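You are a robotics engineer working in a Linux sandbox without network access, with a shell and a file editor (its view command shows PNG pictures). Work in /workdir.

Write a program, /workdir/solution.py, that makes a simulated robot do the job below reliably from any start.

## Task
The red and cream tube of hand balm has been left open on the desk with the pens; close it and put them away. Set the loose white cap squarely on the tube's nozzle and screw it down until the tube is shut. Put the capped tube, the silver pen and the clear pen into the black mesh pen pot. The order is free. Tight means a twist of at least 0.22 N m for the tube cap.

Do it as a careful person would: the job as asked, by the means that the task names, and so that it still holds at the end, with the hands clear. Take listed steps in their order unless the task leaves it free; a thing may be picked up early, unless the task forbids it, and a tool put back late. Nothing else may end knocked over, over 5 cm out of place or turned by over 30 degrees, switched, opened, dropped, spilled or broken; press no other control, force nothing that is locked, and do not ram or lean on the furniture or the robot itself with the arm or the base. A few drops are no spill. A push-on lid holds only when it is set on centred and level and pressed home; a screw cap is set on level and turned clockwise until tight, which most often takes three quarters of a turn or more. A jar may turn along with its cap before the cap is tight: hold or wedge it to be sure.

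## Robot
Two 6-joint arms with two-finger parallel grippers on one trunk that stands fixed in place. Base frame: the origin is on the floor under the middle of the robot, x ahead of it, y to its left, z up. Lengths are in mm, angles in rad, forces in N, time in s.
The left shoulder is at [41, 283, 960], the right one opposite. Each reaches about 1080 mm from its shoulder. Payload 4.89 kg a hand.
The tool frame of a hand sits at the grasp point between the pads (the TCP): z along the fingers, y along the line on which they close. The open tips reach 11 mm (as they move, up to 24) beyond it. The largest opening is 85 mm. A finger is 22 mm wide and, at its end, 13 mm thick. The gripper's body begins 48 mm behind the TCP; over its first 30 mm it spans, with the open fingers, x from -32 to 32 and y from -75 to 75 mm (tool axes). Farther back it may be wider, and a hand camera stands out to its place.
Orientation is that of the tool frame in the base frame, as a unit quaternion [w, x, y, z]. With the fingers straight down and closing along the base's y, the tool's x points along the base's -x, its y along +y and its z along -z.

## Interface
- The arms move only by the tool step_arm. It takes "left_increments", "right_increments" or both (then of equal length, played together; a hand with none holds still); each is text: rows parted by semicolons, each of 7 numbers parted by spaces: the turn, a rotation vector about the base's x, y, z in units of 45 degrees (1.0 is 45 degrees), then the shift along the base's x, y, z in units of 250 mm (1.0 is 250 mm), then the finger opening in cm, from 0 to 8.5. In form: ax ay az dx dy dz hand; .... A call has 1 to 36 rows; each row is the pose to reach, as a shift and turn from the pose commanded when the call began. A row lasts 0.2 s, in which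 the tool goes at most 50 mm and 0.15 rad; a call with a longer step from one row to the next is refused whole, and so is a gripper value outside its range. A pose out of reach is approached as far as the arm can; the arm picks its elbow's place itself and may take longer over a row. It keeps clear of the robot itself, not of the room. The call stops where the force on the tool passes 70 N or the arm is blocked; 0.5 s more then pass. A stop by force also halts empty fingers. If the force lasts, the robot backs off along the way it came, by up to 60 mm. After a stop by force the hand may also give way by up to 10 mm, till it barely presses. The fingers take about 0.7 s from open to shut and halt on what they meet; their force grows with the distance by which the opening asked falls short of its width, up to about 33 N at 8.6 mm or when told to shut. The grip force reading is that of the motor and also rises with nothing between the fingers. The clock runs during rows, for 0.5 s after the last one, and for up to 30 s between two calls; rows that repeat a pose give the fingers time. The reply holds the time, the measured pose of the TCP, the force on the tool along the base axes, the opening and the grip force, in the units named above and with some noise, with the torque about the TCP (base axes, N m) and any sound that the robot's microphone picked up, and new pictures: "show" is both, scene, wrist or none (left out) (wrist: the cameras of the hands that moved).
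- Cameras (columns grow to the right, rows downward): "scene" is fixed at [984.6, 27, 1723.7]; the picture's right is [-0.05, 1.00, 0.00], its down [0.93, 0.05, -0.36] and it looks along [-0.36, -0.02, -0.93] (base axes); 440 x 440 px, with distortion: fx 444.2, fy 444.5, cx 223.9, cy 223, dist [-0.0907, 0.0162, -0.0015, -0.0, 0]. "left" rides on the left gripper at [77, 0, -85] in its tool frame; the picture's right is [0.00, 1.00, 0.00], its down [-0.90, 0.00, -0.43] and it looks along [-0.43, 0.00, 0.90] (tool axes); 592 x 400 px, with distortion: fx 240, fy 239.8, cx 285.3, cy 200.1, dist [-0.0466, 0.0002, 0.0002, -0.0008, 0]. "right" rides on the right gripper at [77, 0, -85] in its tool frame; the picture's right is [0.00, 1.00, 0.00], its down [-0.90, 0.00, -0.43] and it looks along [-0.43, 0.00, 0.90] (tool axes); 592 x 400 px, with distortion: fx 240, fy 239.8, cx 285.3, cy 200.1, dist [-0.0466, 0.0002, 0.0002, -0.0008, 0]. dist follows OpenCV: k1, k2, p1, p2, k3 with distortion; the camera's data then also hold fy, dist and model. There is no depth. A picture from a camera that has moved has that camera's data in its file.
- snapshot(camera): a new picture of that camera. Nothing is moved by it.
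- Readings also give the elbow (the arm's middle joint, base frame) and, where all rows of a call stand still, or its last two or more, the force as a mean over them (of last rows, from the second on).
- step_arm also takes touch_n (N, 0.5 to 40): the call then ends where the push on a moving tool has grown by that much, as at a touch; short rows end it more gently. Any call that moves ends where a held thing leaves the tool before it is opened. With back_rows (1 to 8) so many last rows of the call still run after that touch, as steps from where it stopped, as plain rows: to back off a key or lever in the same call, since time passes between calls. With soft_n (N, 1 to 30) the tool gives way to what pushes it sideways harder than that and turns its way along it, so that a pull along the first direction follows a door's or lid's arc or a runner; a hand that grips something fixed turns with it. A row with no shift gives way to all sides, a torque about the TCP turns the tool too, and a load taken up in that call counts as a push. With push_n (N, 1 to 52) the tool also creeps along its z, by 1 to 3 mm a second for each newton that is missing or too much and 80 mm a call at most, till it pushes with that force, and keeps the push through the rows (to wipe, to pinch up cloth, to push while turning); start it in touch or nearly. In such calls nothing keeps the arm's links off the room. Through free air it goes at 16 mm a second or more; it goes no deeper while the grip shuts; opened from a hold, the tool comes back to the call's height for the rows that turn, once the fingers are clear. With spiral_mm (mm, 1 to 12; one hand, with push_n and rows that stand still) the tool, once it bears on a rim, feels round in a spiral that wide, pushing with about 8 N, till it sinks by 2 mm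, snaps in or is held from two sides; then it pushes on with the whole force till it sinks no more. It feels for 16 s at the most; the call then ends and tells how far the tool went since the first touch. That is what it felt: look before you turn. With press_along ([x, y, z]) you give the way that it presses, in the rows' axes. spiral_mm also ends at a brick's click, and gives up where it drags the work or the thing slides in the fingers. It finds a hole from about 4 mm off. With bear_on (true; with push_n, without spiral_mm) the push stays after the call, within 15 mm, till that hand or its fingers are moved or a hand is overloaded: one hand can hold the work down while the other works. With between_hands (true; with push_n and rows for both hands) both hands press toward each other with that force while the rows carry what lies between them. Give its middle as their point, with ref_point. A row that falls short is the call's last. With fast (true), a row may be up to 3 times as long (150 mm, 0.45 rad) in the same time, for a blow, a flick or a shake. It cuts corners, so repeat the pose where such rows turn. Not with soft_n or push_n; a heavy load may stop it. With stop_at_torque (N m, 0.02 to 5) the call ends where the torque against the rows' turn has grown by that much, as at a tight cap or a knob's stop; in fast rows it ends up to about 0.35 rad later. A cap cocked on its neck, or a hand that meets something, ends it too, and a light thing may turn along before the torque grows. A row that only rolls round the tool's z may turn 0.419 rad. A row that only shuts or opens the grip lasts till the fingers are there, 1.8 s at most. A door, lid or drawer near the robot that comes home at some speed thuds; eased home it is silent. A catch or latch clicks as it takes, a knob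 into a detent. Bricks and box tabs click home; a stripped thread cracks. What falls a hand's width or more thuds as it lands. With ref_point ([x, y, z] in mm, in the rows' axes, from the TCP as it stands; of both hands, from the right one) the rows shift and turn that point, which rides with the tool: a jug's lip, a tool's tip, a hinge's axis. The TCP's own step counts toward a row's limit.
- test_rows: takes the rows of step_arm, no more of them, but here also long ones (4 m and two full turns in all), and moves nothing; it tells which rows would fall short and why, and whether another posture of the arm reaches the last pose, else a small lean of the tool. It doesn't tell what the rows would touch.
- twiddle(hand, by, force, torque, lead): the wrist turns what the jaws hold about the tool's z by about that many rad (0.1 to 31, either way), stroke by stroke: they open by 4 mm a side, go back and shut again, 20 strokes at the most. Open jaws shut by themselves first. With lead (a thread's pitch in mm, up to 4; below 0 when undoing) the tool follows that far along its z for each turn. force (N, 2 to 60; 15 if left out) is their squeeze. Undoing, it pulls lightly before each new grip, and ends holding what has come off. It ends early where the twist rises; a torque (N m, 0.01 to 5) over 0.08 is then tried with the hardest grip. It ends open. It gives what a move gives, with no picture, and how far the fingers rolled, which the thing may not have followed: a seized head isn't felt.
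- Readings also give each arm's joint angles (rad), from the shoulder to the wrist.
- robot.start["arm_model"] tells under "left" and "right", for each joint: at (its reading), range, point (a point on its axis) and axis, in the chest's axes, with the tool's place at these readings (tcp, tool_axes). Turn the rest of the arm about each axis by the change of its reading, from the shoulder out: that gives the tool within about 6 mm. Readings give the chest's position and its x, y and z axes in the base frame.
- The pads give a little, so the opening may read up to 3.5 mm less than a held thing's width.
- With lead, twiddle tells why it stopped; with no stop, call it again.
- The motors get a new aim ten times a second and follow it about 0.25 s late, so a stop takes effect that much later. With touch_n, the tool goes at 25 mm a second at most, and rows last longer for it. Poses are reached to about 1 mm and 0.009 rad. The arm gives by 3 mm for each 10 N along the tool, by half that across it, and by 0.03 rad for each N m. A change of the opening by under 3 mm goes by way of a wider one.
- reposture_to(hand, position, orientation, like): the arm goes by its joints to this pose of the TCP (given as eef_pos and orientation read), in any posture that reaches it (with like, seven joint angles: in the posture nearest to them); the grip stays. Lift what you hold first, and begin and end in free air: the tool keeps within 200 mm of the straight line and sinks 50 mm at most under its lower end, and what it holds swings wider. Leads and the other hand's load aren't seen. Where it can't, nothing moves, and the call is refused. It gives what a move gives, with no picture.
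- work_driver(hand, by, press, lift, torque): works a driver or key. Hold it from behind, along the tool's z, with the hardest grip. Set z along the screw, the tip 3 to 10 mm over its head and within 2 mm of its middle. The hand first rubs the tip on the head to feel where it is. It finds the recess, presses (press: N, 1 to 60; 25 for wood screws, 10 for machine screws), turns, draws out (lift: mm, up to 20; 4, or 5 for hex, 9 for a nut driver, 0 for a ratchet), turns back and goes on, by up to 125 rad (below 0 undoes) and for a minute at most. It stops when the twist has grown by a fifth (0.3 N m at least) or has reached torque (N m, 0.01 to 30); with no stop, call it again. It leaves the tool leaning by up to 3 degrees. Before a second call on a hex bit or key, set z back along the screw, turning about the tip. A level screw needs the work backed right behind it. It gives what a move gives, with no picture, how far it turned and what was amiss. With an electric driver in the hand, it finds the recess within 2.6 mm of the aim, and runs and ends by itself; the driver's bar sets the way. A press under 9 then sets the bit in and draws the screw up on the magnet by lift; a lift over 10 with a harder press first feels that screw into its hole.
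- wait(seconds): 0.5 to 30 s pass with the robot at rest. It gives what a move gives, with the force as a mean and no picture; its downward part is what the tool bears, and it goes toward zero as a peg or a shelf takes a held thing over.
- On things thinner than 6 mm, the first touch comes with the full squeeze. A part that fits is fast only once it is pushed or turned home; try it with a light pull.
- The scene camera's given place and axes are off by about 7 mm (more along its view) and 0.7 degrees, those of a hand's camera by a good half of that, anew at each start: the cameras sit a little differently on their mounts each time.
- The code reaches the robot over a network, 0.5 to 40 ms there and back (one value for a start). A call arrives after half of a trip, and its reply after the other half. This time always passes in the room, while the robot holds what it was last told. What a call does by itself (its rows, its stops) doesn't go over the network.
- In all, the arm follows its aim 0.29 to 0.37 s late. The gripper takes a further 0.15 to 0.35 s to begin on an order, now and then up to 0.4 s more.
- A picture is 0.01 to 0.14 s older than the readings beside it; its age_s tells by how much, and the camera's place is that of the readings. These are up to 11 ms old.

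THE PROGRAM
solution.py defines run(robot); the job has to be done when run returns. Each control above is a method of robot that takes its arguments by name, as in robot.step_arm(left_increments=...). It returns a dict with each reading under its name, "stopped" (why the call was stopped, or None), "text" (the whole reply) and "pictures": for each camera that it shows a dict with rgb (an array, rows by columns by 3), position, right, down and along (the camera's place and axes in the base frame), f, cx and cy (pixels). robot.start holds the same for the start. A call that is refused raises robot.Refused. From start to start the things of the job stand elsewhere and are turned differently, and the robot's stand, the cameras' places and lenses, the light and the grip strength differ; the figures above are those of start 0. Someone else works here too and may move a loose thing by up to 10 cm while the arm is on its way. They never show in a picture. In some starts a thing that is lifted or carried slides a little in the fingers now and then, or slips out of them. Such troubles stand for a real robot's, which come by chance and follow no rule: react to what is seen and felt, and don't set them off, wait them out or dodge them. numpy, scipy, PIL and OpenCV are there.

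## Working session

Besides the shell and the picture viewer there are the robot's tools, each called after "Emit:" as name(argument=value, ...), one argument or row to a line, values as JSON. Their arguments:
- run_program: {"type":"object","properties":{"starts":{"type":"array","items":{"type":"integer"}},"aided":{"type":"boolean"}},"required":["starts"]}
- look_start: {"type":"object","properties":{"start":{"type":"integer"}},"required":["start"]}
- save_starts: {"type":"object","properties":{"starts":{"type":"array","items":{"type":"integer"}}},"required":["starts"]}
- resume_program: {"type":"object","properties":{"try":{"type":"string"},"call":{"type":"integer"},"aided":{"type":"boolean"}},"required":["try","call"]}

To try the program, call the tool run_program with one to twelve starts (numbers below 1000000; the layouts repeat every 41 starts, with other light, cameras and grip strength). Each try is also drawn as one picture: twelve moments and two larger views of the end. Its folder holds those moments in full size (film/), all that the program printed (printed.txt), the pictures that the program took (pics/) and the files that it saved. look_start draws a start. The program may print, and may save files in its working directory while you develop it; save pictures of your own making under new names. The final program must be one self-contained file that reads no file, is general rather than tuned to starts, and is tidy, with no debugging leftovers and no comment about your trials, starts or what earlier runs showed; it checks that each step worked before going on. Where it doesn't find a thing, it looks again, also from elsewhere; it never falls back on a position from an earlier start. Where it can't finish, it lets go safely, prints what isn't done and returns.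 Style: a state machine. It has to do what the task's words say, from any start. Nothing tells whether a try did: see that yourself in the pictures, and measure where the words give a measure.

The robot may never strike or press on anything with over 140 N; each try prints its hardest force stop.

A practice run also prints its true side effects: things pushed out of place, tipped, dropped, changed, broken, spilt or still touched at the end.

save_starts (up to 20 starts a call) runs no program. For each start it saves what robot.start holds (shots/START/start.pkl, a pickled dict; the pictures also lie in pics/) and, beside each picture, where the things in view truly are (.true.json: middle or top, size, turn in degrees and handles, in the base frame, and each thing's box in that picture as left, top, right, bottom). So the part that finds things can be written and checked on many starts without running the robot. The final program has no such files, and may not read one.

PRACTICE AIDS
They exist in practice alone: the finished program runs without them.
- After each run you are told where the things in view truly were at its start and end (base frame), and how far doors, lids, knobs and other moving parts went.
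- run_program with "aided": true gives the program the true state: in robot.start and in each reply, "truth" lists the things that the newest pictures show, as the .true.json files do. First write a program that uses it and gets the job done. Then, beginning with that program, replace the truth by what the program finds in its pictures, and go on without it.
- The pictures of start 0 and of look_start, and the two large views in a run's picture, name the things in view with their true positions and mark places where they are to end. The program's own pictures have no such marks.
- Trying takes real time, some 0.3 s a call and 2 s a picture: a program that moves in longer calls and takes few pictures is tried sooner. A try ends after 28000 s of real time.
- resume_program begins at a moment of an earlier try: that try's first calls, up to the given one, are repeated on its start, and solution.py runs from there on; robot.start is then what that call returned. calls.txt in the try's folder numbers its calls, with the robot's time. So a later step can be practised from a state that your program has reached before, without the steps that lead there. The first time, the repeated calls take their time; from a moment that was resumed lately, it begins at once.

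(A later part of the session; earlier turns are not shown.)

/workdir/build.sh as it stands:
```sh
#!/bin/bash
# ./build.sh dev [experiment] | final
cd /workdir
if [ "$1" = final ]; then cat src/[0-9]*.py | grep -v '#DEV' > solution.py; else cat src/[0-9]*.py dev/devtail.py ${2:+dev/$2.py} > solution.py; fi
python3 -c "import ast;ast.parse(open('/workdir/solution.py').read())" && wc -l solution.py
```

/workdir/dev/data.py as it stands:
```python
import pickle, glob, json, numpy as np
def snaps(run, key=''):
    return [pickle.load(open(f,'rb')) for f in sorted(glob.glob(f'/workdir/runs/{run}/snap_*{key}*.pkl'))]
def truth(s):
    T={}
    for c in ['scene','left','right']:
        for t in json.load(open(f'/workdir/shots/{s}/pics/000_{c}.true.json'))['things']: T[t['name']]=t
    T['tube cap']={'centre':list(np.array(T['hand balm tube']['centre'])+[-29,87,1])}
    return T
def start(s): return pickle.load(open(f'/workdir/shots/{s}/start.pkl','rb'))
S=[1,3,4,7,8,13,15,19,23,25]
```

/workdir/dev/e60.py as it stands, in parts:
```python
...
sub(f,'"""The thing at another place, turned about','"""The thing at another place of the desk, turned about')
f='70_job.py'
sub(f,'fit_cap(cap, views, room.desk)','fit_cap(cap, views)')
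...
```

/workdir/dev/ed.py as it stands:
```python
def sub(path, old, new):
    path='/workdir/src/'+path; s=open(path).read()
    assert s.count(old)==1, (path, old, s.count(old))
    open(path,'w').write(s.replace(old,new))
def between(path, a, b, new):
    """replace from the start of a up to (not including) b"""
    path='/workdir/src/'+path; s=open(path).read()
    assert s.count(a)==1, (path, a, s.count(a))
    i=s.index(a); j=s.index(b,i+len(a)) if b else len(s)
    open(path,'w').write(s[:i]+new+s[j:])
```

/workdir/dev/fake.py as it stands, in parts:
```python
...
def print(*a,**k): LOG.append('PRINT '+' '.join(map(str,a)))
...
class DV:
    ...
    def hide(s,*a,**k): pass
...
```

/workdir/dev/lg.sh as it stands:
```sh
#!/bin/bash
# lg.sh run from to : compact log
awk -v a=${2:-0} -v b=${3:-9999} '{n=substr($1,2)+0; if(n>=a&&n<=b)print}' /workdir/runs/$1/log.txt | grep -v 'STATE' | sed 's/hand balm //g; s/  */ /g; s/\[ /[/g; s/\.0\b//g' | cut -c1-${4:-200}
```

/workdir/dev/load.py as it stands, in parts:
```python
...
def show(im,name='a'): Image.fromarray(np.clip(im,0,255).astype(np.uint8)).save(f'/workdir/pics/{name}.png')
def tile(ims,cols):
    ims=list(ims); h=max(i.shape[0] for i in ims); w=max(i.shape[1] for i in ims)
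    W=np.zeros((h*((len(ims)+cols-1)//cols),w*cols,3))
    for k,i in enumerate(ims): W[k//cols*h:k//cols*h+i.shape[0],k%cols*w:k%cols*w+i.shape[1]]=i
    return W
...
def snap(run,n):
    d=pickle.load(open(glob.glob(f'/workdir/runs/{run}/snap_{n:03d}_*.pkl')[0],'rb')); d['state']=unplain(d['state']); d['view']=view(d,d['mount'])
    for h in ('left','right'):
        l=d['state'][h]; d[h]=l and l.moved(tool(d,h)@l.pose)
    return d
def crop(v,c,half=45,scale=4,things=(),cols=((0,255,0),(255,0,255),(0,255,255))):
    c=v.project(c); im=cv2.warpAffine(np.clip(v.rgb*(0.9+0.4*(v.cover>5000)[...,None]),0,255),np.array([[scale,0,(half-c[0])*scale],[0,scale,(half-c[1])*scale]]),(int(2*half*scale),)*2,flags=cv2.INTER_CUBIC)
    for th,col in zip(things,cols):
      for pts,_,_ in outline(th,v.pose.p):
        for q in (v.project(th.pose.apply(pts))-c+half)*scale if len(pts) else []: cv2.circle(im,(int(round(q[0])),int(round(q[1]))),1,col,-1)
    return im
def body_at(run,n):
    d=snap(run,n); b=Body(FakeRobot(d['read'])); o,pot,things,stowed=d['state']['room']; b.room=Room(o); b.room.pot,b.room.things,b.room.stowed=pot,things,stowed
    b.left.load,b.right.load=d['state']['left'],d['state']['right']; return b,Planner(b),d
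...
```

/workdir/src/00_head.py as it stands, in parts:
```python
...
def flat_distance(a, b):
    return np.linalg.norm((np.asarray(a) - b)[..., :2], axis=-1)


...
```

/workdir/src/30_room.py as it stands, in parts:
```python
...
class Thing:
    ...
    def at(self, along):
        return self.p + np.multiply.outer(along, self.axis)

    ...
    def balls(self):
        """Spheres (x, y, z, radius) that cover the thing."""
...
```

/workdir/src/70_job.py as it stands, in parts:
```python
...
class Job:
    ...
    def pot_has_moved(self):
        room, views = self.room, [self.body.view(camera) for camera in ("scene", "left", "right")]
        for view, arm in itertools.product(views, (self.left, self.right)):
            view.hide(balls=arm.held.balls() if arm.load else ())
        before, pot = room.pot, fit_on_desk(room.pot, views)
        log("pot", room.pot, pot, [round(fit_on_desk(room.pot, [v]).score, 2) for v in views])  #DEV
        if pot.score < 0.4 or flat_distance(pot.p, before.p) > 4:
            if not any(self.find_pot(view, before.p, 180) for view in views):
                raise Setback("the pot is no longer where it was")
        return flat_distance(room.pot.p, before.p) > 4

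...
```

```bash
cd /workdir/dev; ./lg.sh 034_start127 230 330 220; grep -h " pot <" ../runs/03[1-4]*/log.txt | sed 's/  */ /g' | cut -c1-170 | awk '{print}' | tail -60
```

```text
[234 466s] seen <pot [920.5 -218.8 752.9] ax 0/0 s 0.79> <pen [925. 17.5 757.4] ax 84/90 s 0.45 L153> []
[237 474s] pen <pen [926.4 27.7 757.4] ax -95/90 s 1.00 L160> -0.70153785
[237 474s] take right ([921.4 -28.5 779. ] z 85/26 x 85)
[242 487s] again <pen [926.4 27.7 757.4] ax -95/90 s 1.00 L160> <pen [925.4 27.8 757.4] ax -95/90 s 1.00 L160>
[248 496s] touch [0.6 0.2 0.1]
[252 501s] grip 10.50
[253 503s] stow right ([938.8 -204.3 895.5] z -44/56 x 150) 110.00
[258 510s] pot <pot [920.5 -218.8 752.9] ax 0/0 s 0.79> <pot [919.9 -219.4 752.9] ax 0/0 s 0.40> [0, 0, 0.37]
[258 510s] PRINT Setback: the pot is no longer where it was.
[272 539s] seen <pot [920.6 -218.5 752.9] ax 0/0 s 0.79> <pen [833.4 -243. 757.4] ax 92/90 s 0.42 L153> []
[274 545s] pen <pen [835.4 -237.2 757.4] ax 90/90 s 1.00 L160> 0.15594888
[274 545s] take right ([835.6 -175.3 777.9] z -90/42 x -90)
[276 550s] again <pen [835.4 -237.2 757.4] ax 90/90 s 1.00 L160> <pen [834.9 -237.2 757.4] ax 90/90 s 1.00 L160>
[282 558s] touch [0.1 0.7 0.3]
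[286 564s] grip 10.50
[287 566s] stow right ([937.2 -226.1 912.8] z 24/38 x -163) 99.00
[292 572s] pot <pot [920.6 -218.5 752.9] ax 0/0 s 0.79> <pot [920.7 -218.6 752.9] ax 0/0 s 0.76> [0.94, 0, 0.61]
[294 579s] lowered [0.2 -0.4 -0.2]
[298 588s] seen <pot [920.5 -218.9 752.9] ax 0/0 s 0.79> []
[316 628s] seen <pot [920.5 -218.5 752.9] ax 0/0 s 0.75> []
[320 643s] PRINT Done: the shut tube and both pens are in the pot.
[276 571s] pot <pot [ 839.8 -202.6 752.7] ax 0/0 s 0.61> <pot [ 838.6 -202.9 752.7] ax 0/0 s 0.86> [0.0, 0.96, 0.81]
[420 850s] pot <pot [ 839.4 -202.8 752.7] ax 0/0 s 0.64> <pot [ 839.7 -202.6 752.7] ax 0/0 s 0.73> [0.86, 0.0, 0.62]
[477 958s] pot <pot [ 839.7 -202.4 752.7] ax 0/0 s 0.62> <pot [ 839.4 -203. 752.7] ax 0/0 s 0.47> [0.55, 0.31, 0.0]
[483 963s] pot <pot [ 839.7 -202.4 752.7] ax 0/0 s 0.62> <pot [ 839.5 -202.6 752.7] ax 0/0 s 0.48> [0.64, 0.1, 0.0]
[131 263s] pot <pot [ 851. -143.7 752.2] ax 0/0 s 0.80> <pot [ 850.3 -144. 752.2] ax 0/0 s 0.97> [0.98, 0.89, 0.98]
[182 361s] pot <pot [ 851. -143.4 752.2] ax 0/0 s 0.81> <pot [ 852. -144.3 752.2] ax 0/0 s 0.76> [0.8, 0.92, 0.0]
[238 476s] pot <pot [ 851. -143.7 752.2] ax 0/0 s 0.76> <pot [ 850.4 -143.9 752.2] ax 0/0 s 0.90> [0.94, 0.93, 0.91]
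[117 249s] pot <pot [ 825.2 -102.7 752.7] ax 0/0 s 0.80> <pot [ 824.9 -102.8 752.7] ax 0/0 s 0.78> [0.86, 0.65, 0.87]
[146 309s] pot <pot [ 825.2 -102.7 752.7] ax 0/0 s 0.79> <pot [ 825.3 -102.5 752.7] ax 0/0 s 0.92> [0.79, 1.0, 0.0]
[194 399s] pot <pot [ 825.1 -102.5 752.7] ax 0/0 s 0.80> <pot [ 826.4 -103.4 752.7] ax 0/0 s 0.96> [0.0, 0.96, 0.0]
[176 337s] pot <pot [850.9 -20.5 752.6] ax 0/0 s 0.72> <pot [852.2 -20.3 752.6] ax 0/0 s 0.88> [0.75, 0.0, 0.97]
[204 388s] pot <pot [850.7 -20.5 752.6] ax 0/0 s 0.75> <pot [851.6 -20.9 752.6] ax 0/0 s 0.83> [0.81, 0.0, 0.91]
[283 534s] pot <pot [850.5 -20.6 752.6] ax 0/0 s 0.69> <pot [852. -20.6 752.6] ax 0/0 s 0.84> [0.8, 0.0, 1.0]
[127 258s] pot <pot [ 803.1 -232.2 752.5] ax 0/0 s 0.83> <pot [ 803. -232.5 752.5] ax 0/0 s 0.90> [0.88, 0.97, 0.98]
[158 318s] pot <pot [ 803.1 -232.1 752.5] ax 0/0 s 0.87> <pot [ 803.6 -232. 752.5] ax 0/0 s 0.88> [0.86, 0.94, 0.99]
[212 428s] pot <pot [ 803.3 -231.9 752.5] ax 0/0 s 0.87> <pot [ 804.3 -231.9 752.5] ax 0/0 s 0.79> [0.81, 0.93, 0.97]
[127 265s] pot <pot [843.5 -54.7 753.2] ax 0/0 s 1.00> <pot [842.7 -54.9 753.2] ax 0/0 s 0.89> [1.0, 0.0, 1.0]
[164 340s] pot <pot [843.6 -54.6 753.2] ax 0/0 s 0.99> <pot [843.9 -54.3 753.2] ax 0/0 s 1.00> [0.92, 1.0, 0.0]
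[211 437s] pot <pot [843.4 -54.7 753.2] ax 0/0 s 0.94> <pot [844.2 -54.2 753.2] ax 0/0 s 1.00> [1.0, 1.0, 0.0]
[110 220s] pot <pot [714.9 -82.7 752.5] ax 0/0 s 0.82> <pot [715.3 -83.8 752.5] ax 0/0 s 0.89> [0.0, 0.8, 0.96]
[156 304s] pot <pot [714.4 -83.4 752.5] ax 0/0 s 0.79> <pot [715.4 -83.7 752.5] ax 0/0 s 0.85> [0.91, 0.97, 1.0]
[234 458s] pot <pot [716.4 -84.1 752.5] ax 0/0 s 0.75> <pot [718.4 -84.8 752.5] ax 0/0 s 0.78> [0.86, 0.85, 0.79]
[143 284s] pot <pot [ 819.7 -186.6 752.6] ax 0/0 s 0.75> <pot [ 819.8 -186. 752.6] ax 0/0 s 0.78> [0.69, 0.64, 0.99]
[173 344s] pot <pot [ 819.6 -186.3 752.6] ax 0/0 s 0.77> <pot [ 820.4 -186.1 752.6] ax 0/0 s 0.60> [0.0, 0.45, 0.89]
[224 440s] pot <pot [ 820.8 -186.6 752.6] ax 0/0 s 0.73> <pot [ 822.4 -186. 752.6] ax 0/0 s 0.76> [0.77, 0.85, 0.0]
[230 446s] pot <pot [ 820.8 -186.6 752.6] ax 0/0 s 0.73> <pot [ 822.1 -185.8 752.6] ax 0/0 s 0.83> [0.8, 1.0, 0.0]
[128 258s] pot <pot [ 725.1 -132.7 752.9] ax 0/0 s 0.83> <pot [ 724.6 -132.6 752.9] ax 0/0 s 0.83> [0.8, 0.64, 0.99]
[182 359s] pot <pot [ 724.7 -132.8 752.9] ax 0/0 s 0.85> <pot [ 724.8 -132.7 752.9] ax 0/0 s 0.64> [0.9, 0.55, 0.68]
[211 418s] pot <pot [ 726.1 -133.6 752.9] ax 0/0 s 0.87> <pot [ 726.7 -133.7 752.9] ax 0/0 s 0.80> [0.83, 0.7, 0.82]
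[264 539s] pot <pot [792.8 -29.6 753. ] ax 0/0 s 0.91> <pot [792.7 -30. 753. ] ax 0/0 s 1.00> [0.0, 1.0, 1.0]
[377 753s] pot <pot [792.6 -29.6 753. ] ax 0/0 s 0.94> <pot [792.8 -29.6 753. ] ax 0/0 s 1.00> [0.0, 1.0, 1.0]
[406 811s] pot <pot [793. -29.8 753. ] ax 0/0 s 0.90> <pot [793.6 -29.9 753. ] ax 0/0 s 0.99> [1.0, 1.0, 0.0]
[123 259s] pot <pot [ 800.5 -143. 752.6] ax 0/0 s 0.65> <pot [ 800. -143.6 752.6] ax 0/0 s 0.73> [0.82, 0.7, 0.98]
[263 548s] pot <pot [ 799.2 -143.4 752.6] ax 0/0 s 0.71> <pot [ 798.6 -145.2 752.6] ax 0/0 s 0.60> [0.8, 0.96, 0.23]
[316 662s] pot <pot [ 799.5 -143.2 752.6] ax 0/0 s 0.69> <pot [ 799.6 -142.5 752.6] ax 0/0 s 0.72> [0.79, 0.76, 0.0]
[149 296s] pot <pot [ 920.7 -218.8 752.9] ax 0/0 s 0.81> <pot [ 920.8 -218.9 752.9] ax 0/0 s 0.90> [0.99, 0.0, 0.83]
[202 401s] pot <pot [ 920.8 -218.8 752.9] ax 0/0 s 0.83> <pot [ 921.1 -218.9 752.9] ax 0/0 s 0.71> [0.95, 0.4, 0.0]
[258 510s] pot <pot [ 920.5 -218.8 752.9] ax 0/0 s 0.79> <pot [ 919.9 -219.4 752.9] ax 0/0 s 0.40> [0.0, 0.0, 0.37]
[292 572s] pot <pot [ 920.6 -218.5 752.9] ax 0/0 s 0.79> <pot [ 920.7 -218.6 752.9] ax 0/0 s 0.76> [0.94, 0.0, 0.61]
[337 658s] pot <pot [810.3 -94.4 752.3] ax 0/0 s 0.78> <pot [810.4 -93.7 752.3] ax 0/0 s 0.91> [0.89, 0.89, 1.0]
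[394 783s] pot <pot [810.1 -94.2 752.3] ax 0/0 s 0.75> <pot [810.6 -93.7 752.3] ax 0/0 s 0.86> [0.84, 0.95, 1.0]
[503 996s] pot <pot [810.2 -94.2 752.3] ax 0/0 s 0.75> <pot [809.8 -94.1 752.3] ax 0/0 s 0.83> [0.74, 0.87, 0.89]
[144 289s] pot <pot [ 783.9 -136.4 752.6] ax 0/0 s 0.85> <pot [ 784.1 -136.6 752.6] ax 0/0 s 0.88> [0.9, 0.89, 0.96]
[198 394s] pot <pot [ 783.8 -136.6 752.6] ax 0/0 s 0.89> <pot [ 783.7 -136.6 752.6] ax 0/0 s 0.75> [0.84, 0.88, 0.25]
[250 504s] pot <pot [ 783.6 -136.6 752.6] ax 0/0 s 0.92> <pot [ 784.9 -136.3 752.6] ax 0/0 s 0.79> [0.83, 1.0, 1.0]
[97 214s] pot <pot [688.8 -49.1 752.3] ax 0/0 s 0.77> <pot [688.9 -49.2 752.3] ax 0/0 s 0.89> [0.91, 0.94, 0.88]
[144 308s] pot <pot [688.4 -49.1 752.3] ax 0/0 s 0.78> <pot [689.1 -48.8 752.3] ax 0/0 s 0.86> [0.82, 0.91, 0.9]
[172 365s] pot <pot [687.8 -49.2 752.3] ax 0/0 s 0.86> <pot [689.9 -48. 752.3] ax 0/0 s 0.78> [0.73, 0.85, 0.86]
[298 583s] pot <pot [ 919.4 -220.3 752.9] ax 0/0 s 0.74> <pot [ 920.3 -222.7 752.9] ax 0/0 s 0.52> [0.87, 0.27, 0.0]
[350 686s] pot <pot [ 919.6 -219.8 752.9] ax 0/0 s 0.64> <pot [ 921. -221.6 752.9] ax 0/0 s 0.48> [0.0, 0.0, 0.37]
[519 1029s] pot <pot [ 919.5 -219.7 752.9] ax 0/0 s 0.61> <pot [ 919.6 -220.6 752.9] ax 0/0 s 0.68> [0.94, 0.0, 0.76]
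```

```bash
cd /workdir/dev; cat > t90.py <<'E'
from load import *
ims=[]
for n in (256,257,258):
    d=snap('034_start127',n); v=d['view']; pot=d['state']['room'][1]
    for h in ('left','right'):
        if d[h]: v.hide(balls=d[h].balls())
    ims.append(crop(v,pot.at(50.),half=100 if d['cam']!='scene' else 50,scale=2 if d['cam']!='scene' else 4,things=[pot]))
show(tile(ims,3))
E
python3 t90.py
```

```text
(no output)
```

View /workdir/pics/a.png

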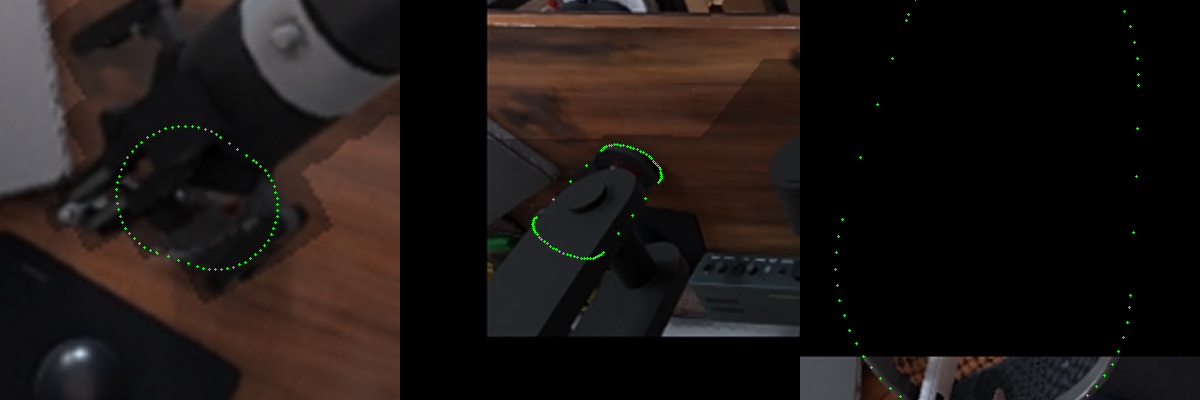

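```bash
cd /workdir/dev; grep -n "met something" ../runs/034_start125/log.txt; n=$(grep "met something" ../runs/034_start125/log.txt | head -1 | sed 's/\[\([0-9]*\).*/\1/'); ./lg.sh 034_start125 $((n-60)) $((n+50)) 200; ls ../runs/034_start127 | grep -v snap; ls ../runs/034_start127/snap* | tail -3
```

```text
89:[185 392s] PRINT Setback: the fingers met something over the pen.
[125 266s] lowered [0.2 -0.7 0.2]
[129 274s] seen <pot [800. -142.8 752.6] ax 0/0 s 0.69> <pen [994.1 -35.9 757.1] ax 36/90 s 0.45 L153> <pen [917.5 -65.1 757.1] ax 88/90 s 0.45 L153> []
[132 282s] pen <pen [919. -60.6 757.1] ax -90/90 s 1.00 L148> -0.6440743
[132 282s] shift right ([919.1 -45.6 778.1] z 90/12 x 90) ([880.9 17.5 778.1] z 75/12 x 75)
[135 292s] again <pen [919. -60.6 757.1] ax -90/90 s 1.00 L148> <pen [919. -60.6 757.1] ax -90/90 s 1.00 L148>
[139 299s] touch [0.4 -0.6 0.3]
[143 304s] grip 10.50
[146 310s] call step_arm stopped in row 5 (right hand): the held thing left the tool; the commanded pose is now the measured one []
[146 310s] SLIP <pen [876.1 2.8 770.8] ax -105/90 s 1.00 L148> seam -15 edge 174 high 18
[146 310s] PRINT Setback: the right hand was stopped: stopped in row 5 (right hand): the held thing left the tool; the commanded pose is now the measured one.
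[153 324s] seen <pot [800. -142.8 752.6] ax 0/0 s 0.75> <pen [994.1 -35.9 757.1] ax 36/90 s 0.45 L153> <pen [881.4 -5.6 757.1] ax 72/90 s 0.45 L153> []
[156 332s] pen <pen [883.6 -0.8 757.1] ax -109/90 s 1.00 L149> -0.54528725
[156 332s] take right ([868.1 -46. 778.6] z 71/18 x 71)
[160 343s] again <pen [883.6 -0.8 757.1] ax -109/90 s 1.00 L149> <pen [883.6 -0.8 757.1] ax -109/90 s 1.00 L149>
[163 348s] touch [0.3 -0.2 0.3]
[167 354s] grip 10.30
[168 356s] stow right ([776.7 -95.9 873.6] z -42/81 x 175) 110.00
[169 358s] call step_arm stopped in row 7 (right hand): the held thing left the tool; the commanded pose is now the measured one []
[169 358s] SLIP <pen [870. -24.4 872. ] ax -104/88 s 1.00 L149> seam -14 edge 168 high 119
[169 358s] PRINT Setback: the right hand was stopped: stopped in row 7 (right hand): the held thing left the tool; the commanded pose is now the measured one.
[175 369s] seen <pot [798.7 -144.2 752.6] ax 0/0 s 0.70> <pen [877.8 -13.4 757.1] ax 68/90 s 0.45 L153> <pen [994.1 -35.9 757.1] ax 36/90 s 0.45 L153> []
[178 377s] pen <pen [881. -6.4 757.1] ax -111/90 s 1.00 L148> -0.5380939
[178 377s] take right ([864.3 -50.6 778.6] z 69/18 x 69)
[182 388s] again <pen [881. -6.4 757.1] ax -111/90 s 1.00 L148> <pen [881. -6.4 757.1] ax -111/90 s 1.00 L148>
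[185 392s] PRINT Setback: the fingers met something over the pen.
[192 407s] seen <pot [798.8 -143.8 752.6] ax 0/0 s 0.73> <pen [877.8 -13.4 757.1] ax 68/90 s 0.45 L153> <pen [994.1 -35.9 757.1] ax 36/90 s 0.45 L153> []
[195 415s] pen <pen [881.1 -6.4 757.1] ax -111/90 s 1.00 L149> -0.16984808
[195 415s] shift right ([877.9 -14.7 778.7] z 69/22 x 69) ([874.7 19.4 778.7] z 75/22 x 75)
[198 426s] again <pen [881.1 -6.4 757.1] ax -111/90 s 1.00 L149> <pen [880.6 -6.2 757.1] ax -111/90 s 1.00 L149>
[204 434s] touch [0.1 -0.4 0.5]
[208 440s] grip 10.50
[218 460s] seen <pot [799.2 -143.4 752.6] ax 0/0 s 0.69> <pen [994.1 -35.9 757.1] ax 36/90 s 0.45 L153> <pen [872.9 20.9 757.1] ax 76/90 s 0.44 L153> []
[221 467s] pen <pen [876.9 27.9 757.1] ax -105/90 s 1.00 L149> -0.5014072
[221 467s] take right ([863.4 -21.3 778.8] z 75/26 x 75)
[226 480s] again <pen [876.9 27.9 757.1] ax -105/90 s 1.00 L149> <pen [875.9 28.1 757.1] ax -105/90 s 1.00 L149>
[232 489s] touch [0.6 0.4 0.6]
calls.txt
film
film.png
log.txt
pics
printed.txt
solution.py
../runs/034_start127/snap_313_left.pkl
../runs/034_start127/snap_316_left.pkl
../runs/034_start127/snap_319_right.pkl
```

```bash
cd /workdir/dev; sed -n '180,187p' ../runs/034_start125/calls.txt | cut -c1-250; cat > t91.py <<'E'
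from load import *
d=snap('034_start125',182); v=d['view']
d2=snap('034_start127',319); v2=d2['view']; pot=d2['state']['room'][1]
print(d['read']['right_eef_pos'], d['read']['right_wrist_force'])
b,p,_=body_at('034_start125',182)
print(b.room.pot.p, [ (t.kind,t.p) for t in b.room.stowed])
show(tile([v.rgb, crop(v2,pot.at(80.),half=100,scale=2)*1.3],2))
E
python3 t91.py
```

```text
180 387.0 s step_arm
181 387.8 s step_arm
182 387.8 s snapshot
183 389.3 s step_arm
184 390.6 s step_arm
185 392.2 s step_arm
186 393.8 s wait
187 395.4 s step_arm
[865.2, -51.1, 825.9] [0.0, 0.0, 0.1]
[ 798.72 -144.19  752.58] [('tube', array([ 805.97, -150.35,  806.81]))]
```

View /workdir/pics/a.png

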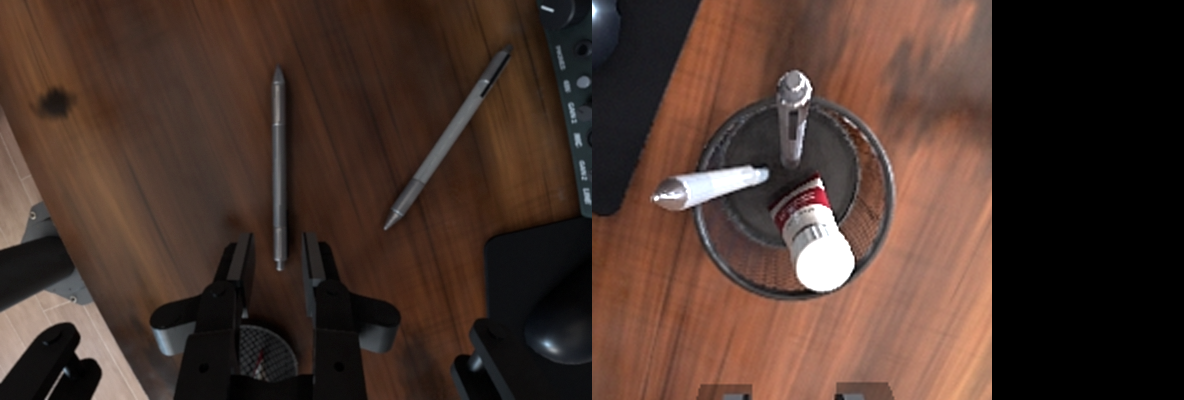

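```bash
cd /workdir; cat > solution.py <<'E'
import numpy as np, pickle
def run(robot):
    print(robot.start["text"][:1500])
    r = robot.wait(seconds=1.0)
    print(r["text"][:700])
    for c in ("scene", "left", "right"):
        pickle.dump(robot.snapshot(camera=c)["pictures"][c], open(f"p_{c}.pkl", "wb"))
E
ls runs | tail -12
```

```text
033_start86
033_start89
033_start95
033_start97
034_start123
034_start124
034_start125
034_start127
034_start131
034_start132
034_start138
034_start86
```

Emit:
resume_program(
  try="034_start125",
  call=185,
  aided=true,
)

```text
start 125: the program ran to its end; ended at 387 s after 4 calls; force stops 0; side effects: none; picture: runs/035_start125/film.png
truly, at the start (base frame, mm): hand balm tube middle [849.0, 93.0, 759.0], turned -1.0 degrees; pen pot middle [801.0, -143.0, 802.0], turned -121.0 degrees; silver pen middle [920.0, -58.0, 758.0], turned -90.0 degrees; clear pen middle [1003.0, -29.0, 758.0], turned 36.0 degrees
truly, at the end (base frame, mm): hand balm tube middle [830.0, 59.0, 759.0], turned -16.0 degrees; pen pot middle [803.0, -140.0, 802.0], turned -124.0 degrees; silver pen middle [920.0, -58.0, 758.0], turned -90.0 degrees; clear pen middle [1003.0, -29.0, 758.0], turned 36.0 degrees
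truly, parts that move: volume knob turns from 0 (shut) to 270 (open) degrees: 0 at the start, 0 to 0 on the way, 0 at the end; mic gain knob turns from 0 (shut) to 270 (open) degrees: 0 at the start, 0 to 0 on the way, 0 at the end; line gain knob turns from 0 (shut) to 270 (open) degrees: 0 at the start, 0 to 0 on the way, 0 at the end; monitor screen turns from 0 (shut) to 16 (open) degrees: -0 at the start, -0 to -0 on the way, -0 at the end; mouse click button slides from 0 (shut) to 1 (open) mm: -0 at the start, -0 to -0 on the way, -0 at the end; laptop second ctrl key slides from 0 (shut) to 1 (open) mm: -0 at the start, -0 to -0 on the way, -0 at the end; laptop fn key slides from 0 (shut) to 1 (open) mm: -0 at the start, -0 to -0 on the way, -0 at the end; laptop second shift key slides from 0 (shut) to 1 (open) mm: -0 at the start, -0 to -0 on the way, -0 at the end
t: 385.6
left_eef_pos: [481.1, 331.3, 1080.1]
left_orientation: [-0.003, 0.003, 1.0, -0.001]
left_wrist_force: [-0.7, -0.2, -0.8]
left_ft_torque: [0.02, 0.01, 0.04]
left_gripper_width: 78.1
left_grasp_force: 0.1
left_joint angles: [-0.11, -0.183, 0.0, 1.895, 1.705, 1.569, -0.113]
left_elbow: [-18.0, 405.1, 1379.7]
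right_eef_pos: [536.4, -354.5, 1101.2]
right_orientation: [-0.308, 0.819, 0.275, -0.398]
right_wrist_force: [0.6, 0.2, -0.8]
right_ft_torque: [0.02, 0.02, 0.0]
right_gripper_width: 25.6
right_grasp_force: 0.1
right_joint angles: [-0.204, 0.546, 0.0, 1.066, 0.56, 1.459, 2.224]
right_elbow: [278.1, -462.1, 1323.9]
right joints allow a turn about the tool's z of: [0.698, -5.236]
chest position: [-0.1, 0.0, 960.1]
chest axes: [[1.0, 0.0, 0.0], [0.0, 1.0, 0.0], [0.0, 0.0, 1.0]]
t: 387.1
left_eef_pos: [481.1, 331.3, 1080.1]
left_orientation: [-0.003, 0.003, 1.0, -0.001]
left_wrist_force: [0.3, 0.2, -0.5]
left_mean force: [-0.27, 0.21, -0.01]
left_ft_torque: [-0.04, 0.0, 0.0]
left_gripper_width: 78.1
left_grasp_force: 0.1
left_joint angles: [-0.11, -0.183, 0.0, 1.895, 1.705, 1.569, -0.113]
left_elbow: [-18.0, 405.1, 1379.7]
right_eef_pos: [536.4, -354.5, 1101.3]
right_orientation: [-0.308, 0.819, 0.275, -0.398]
right_wrist_force: [0.1, -0.6, 0.1]
right_mean force: [-0.09, -0.03, 0.26]
right_ft_torque: [0.0, -0.01, -0.01]
right_gripper_width: 25.6
right_grasp_force: 0.1
right_joint angles: [-0.204, 0.546, 0.0, 1.066, 0.56, 1.459, 2.224]
right_elbow: [277.2, -457.6, 13
```

```bash
cd /workdir/dev; python3 - <<'E'
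from ed import *
sub('70_job.py', "if pot.score < 0.4 or flat_distance(pot.p, before.p) > 4:", "if pot.score < 0.3 or flat_distance(pot.p, before.p) > 4:")
E
cd ..; ./build.sh dev
```

```text
2252 solution.py
```

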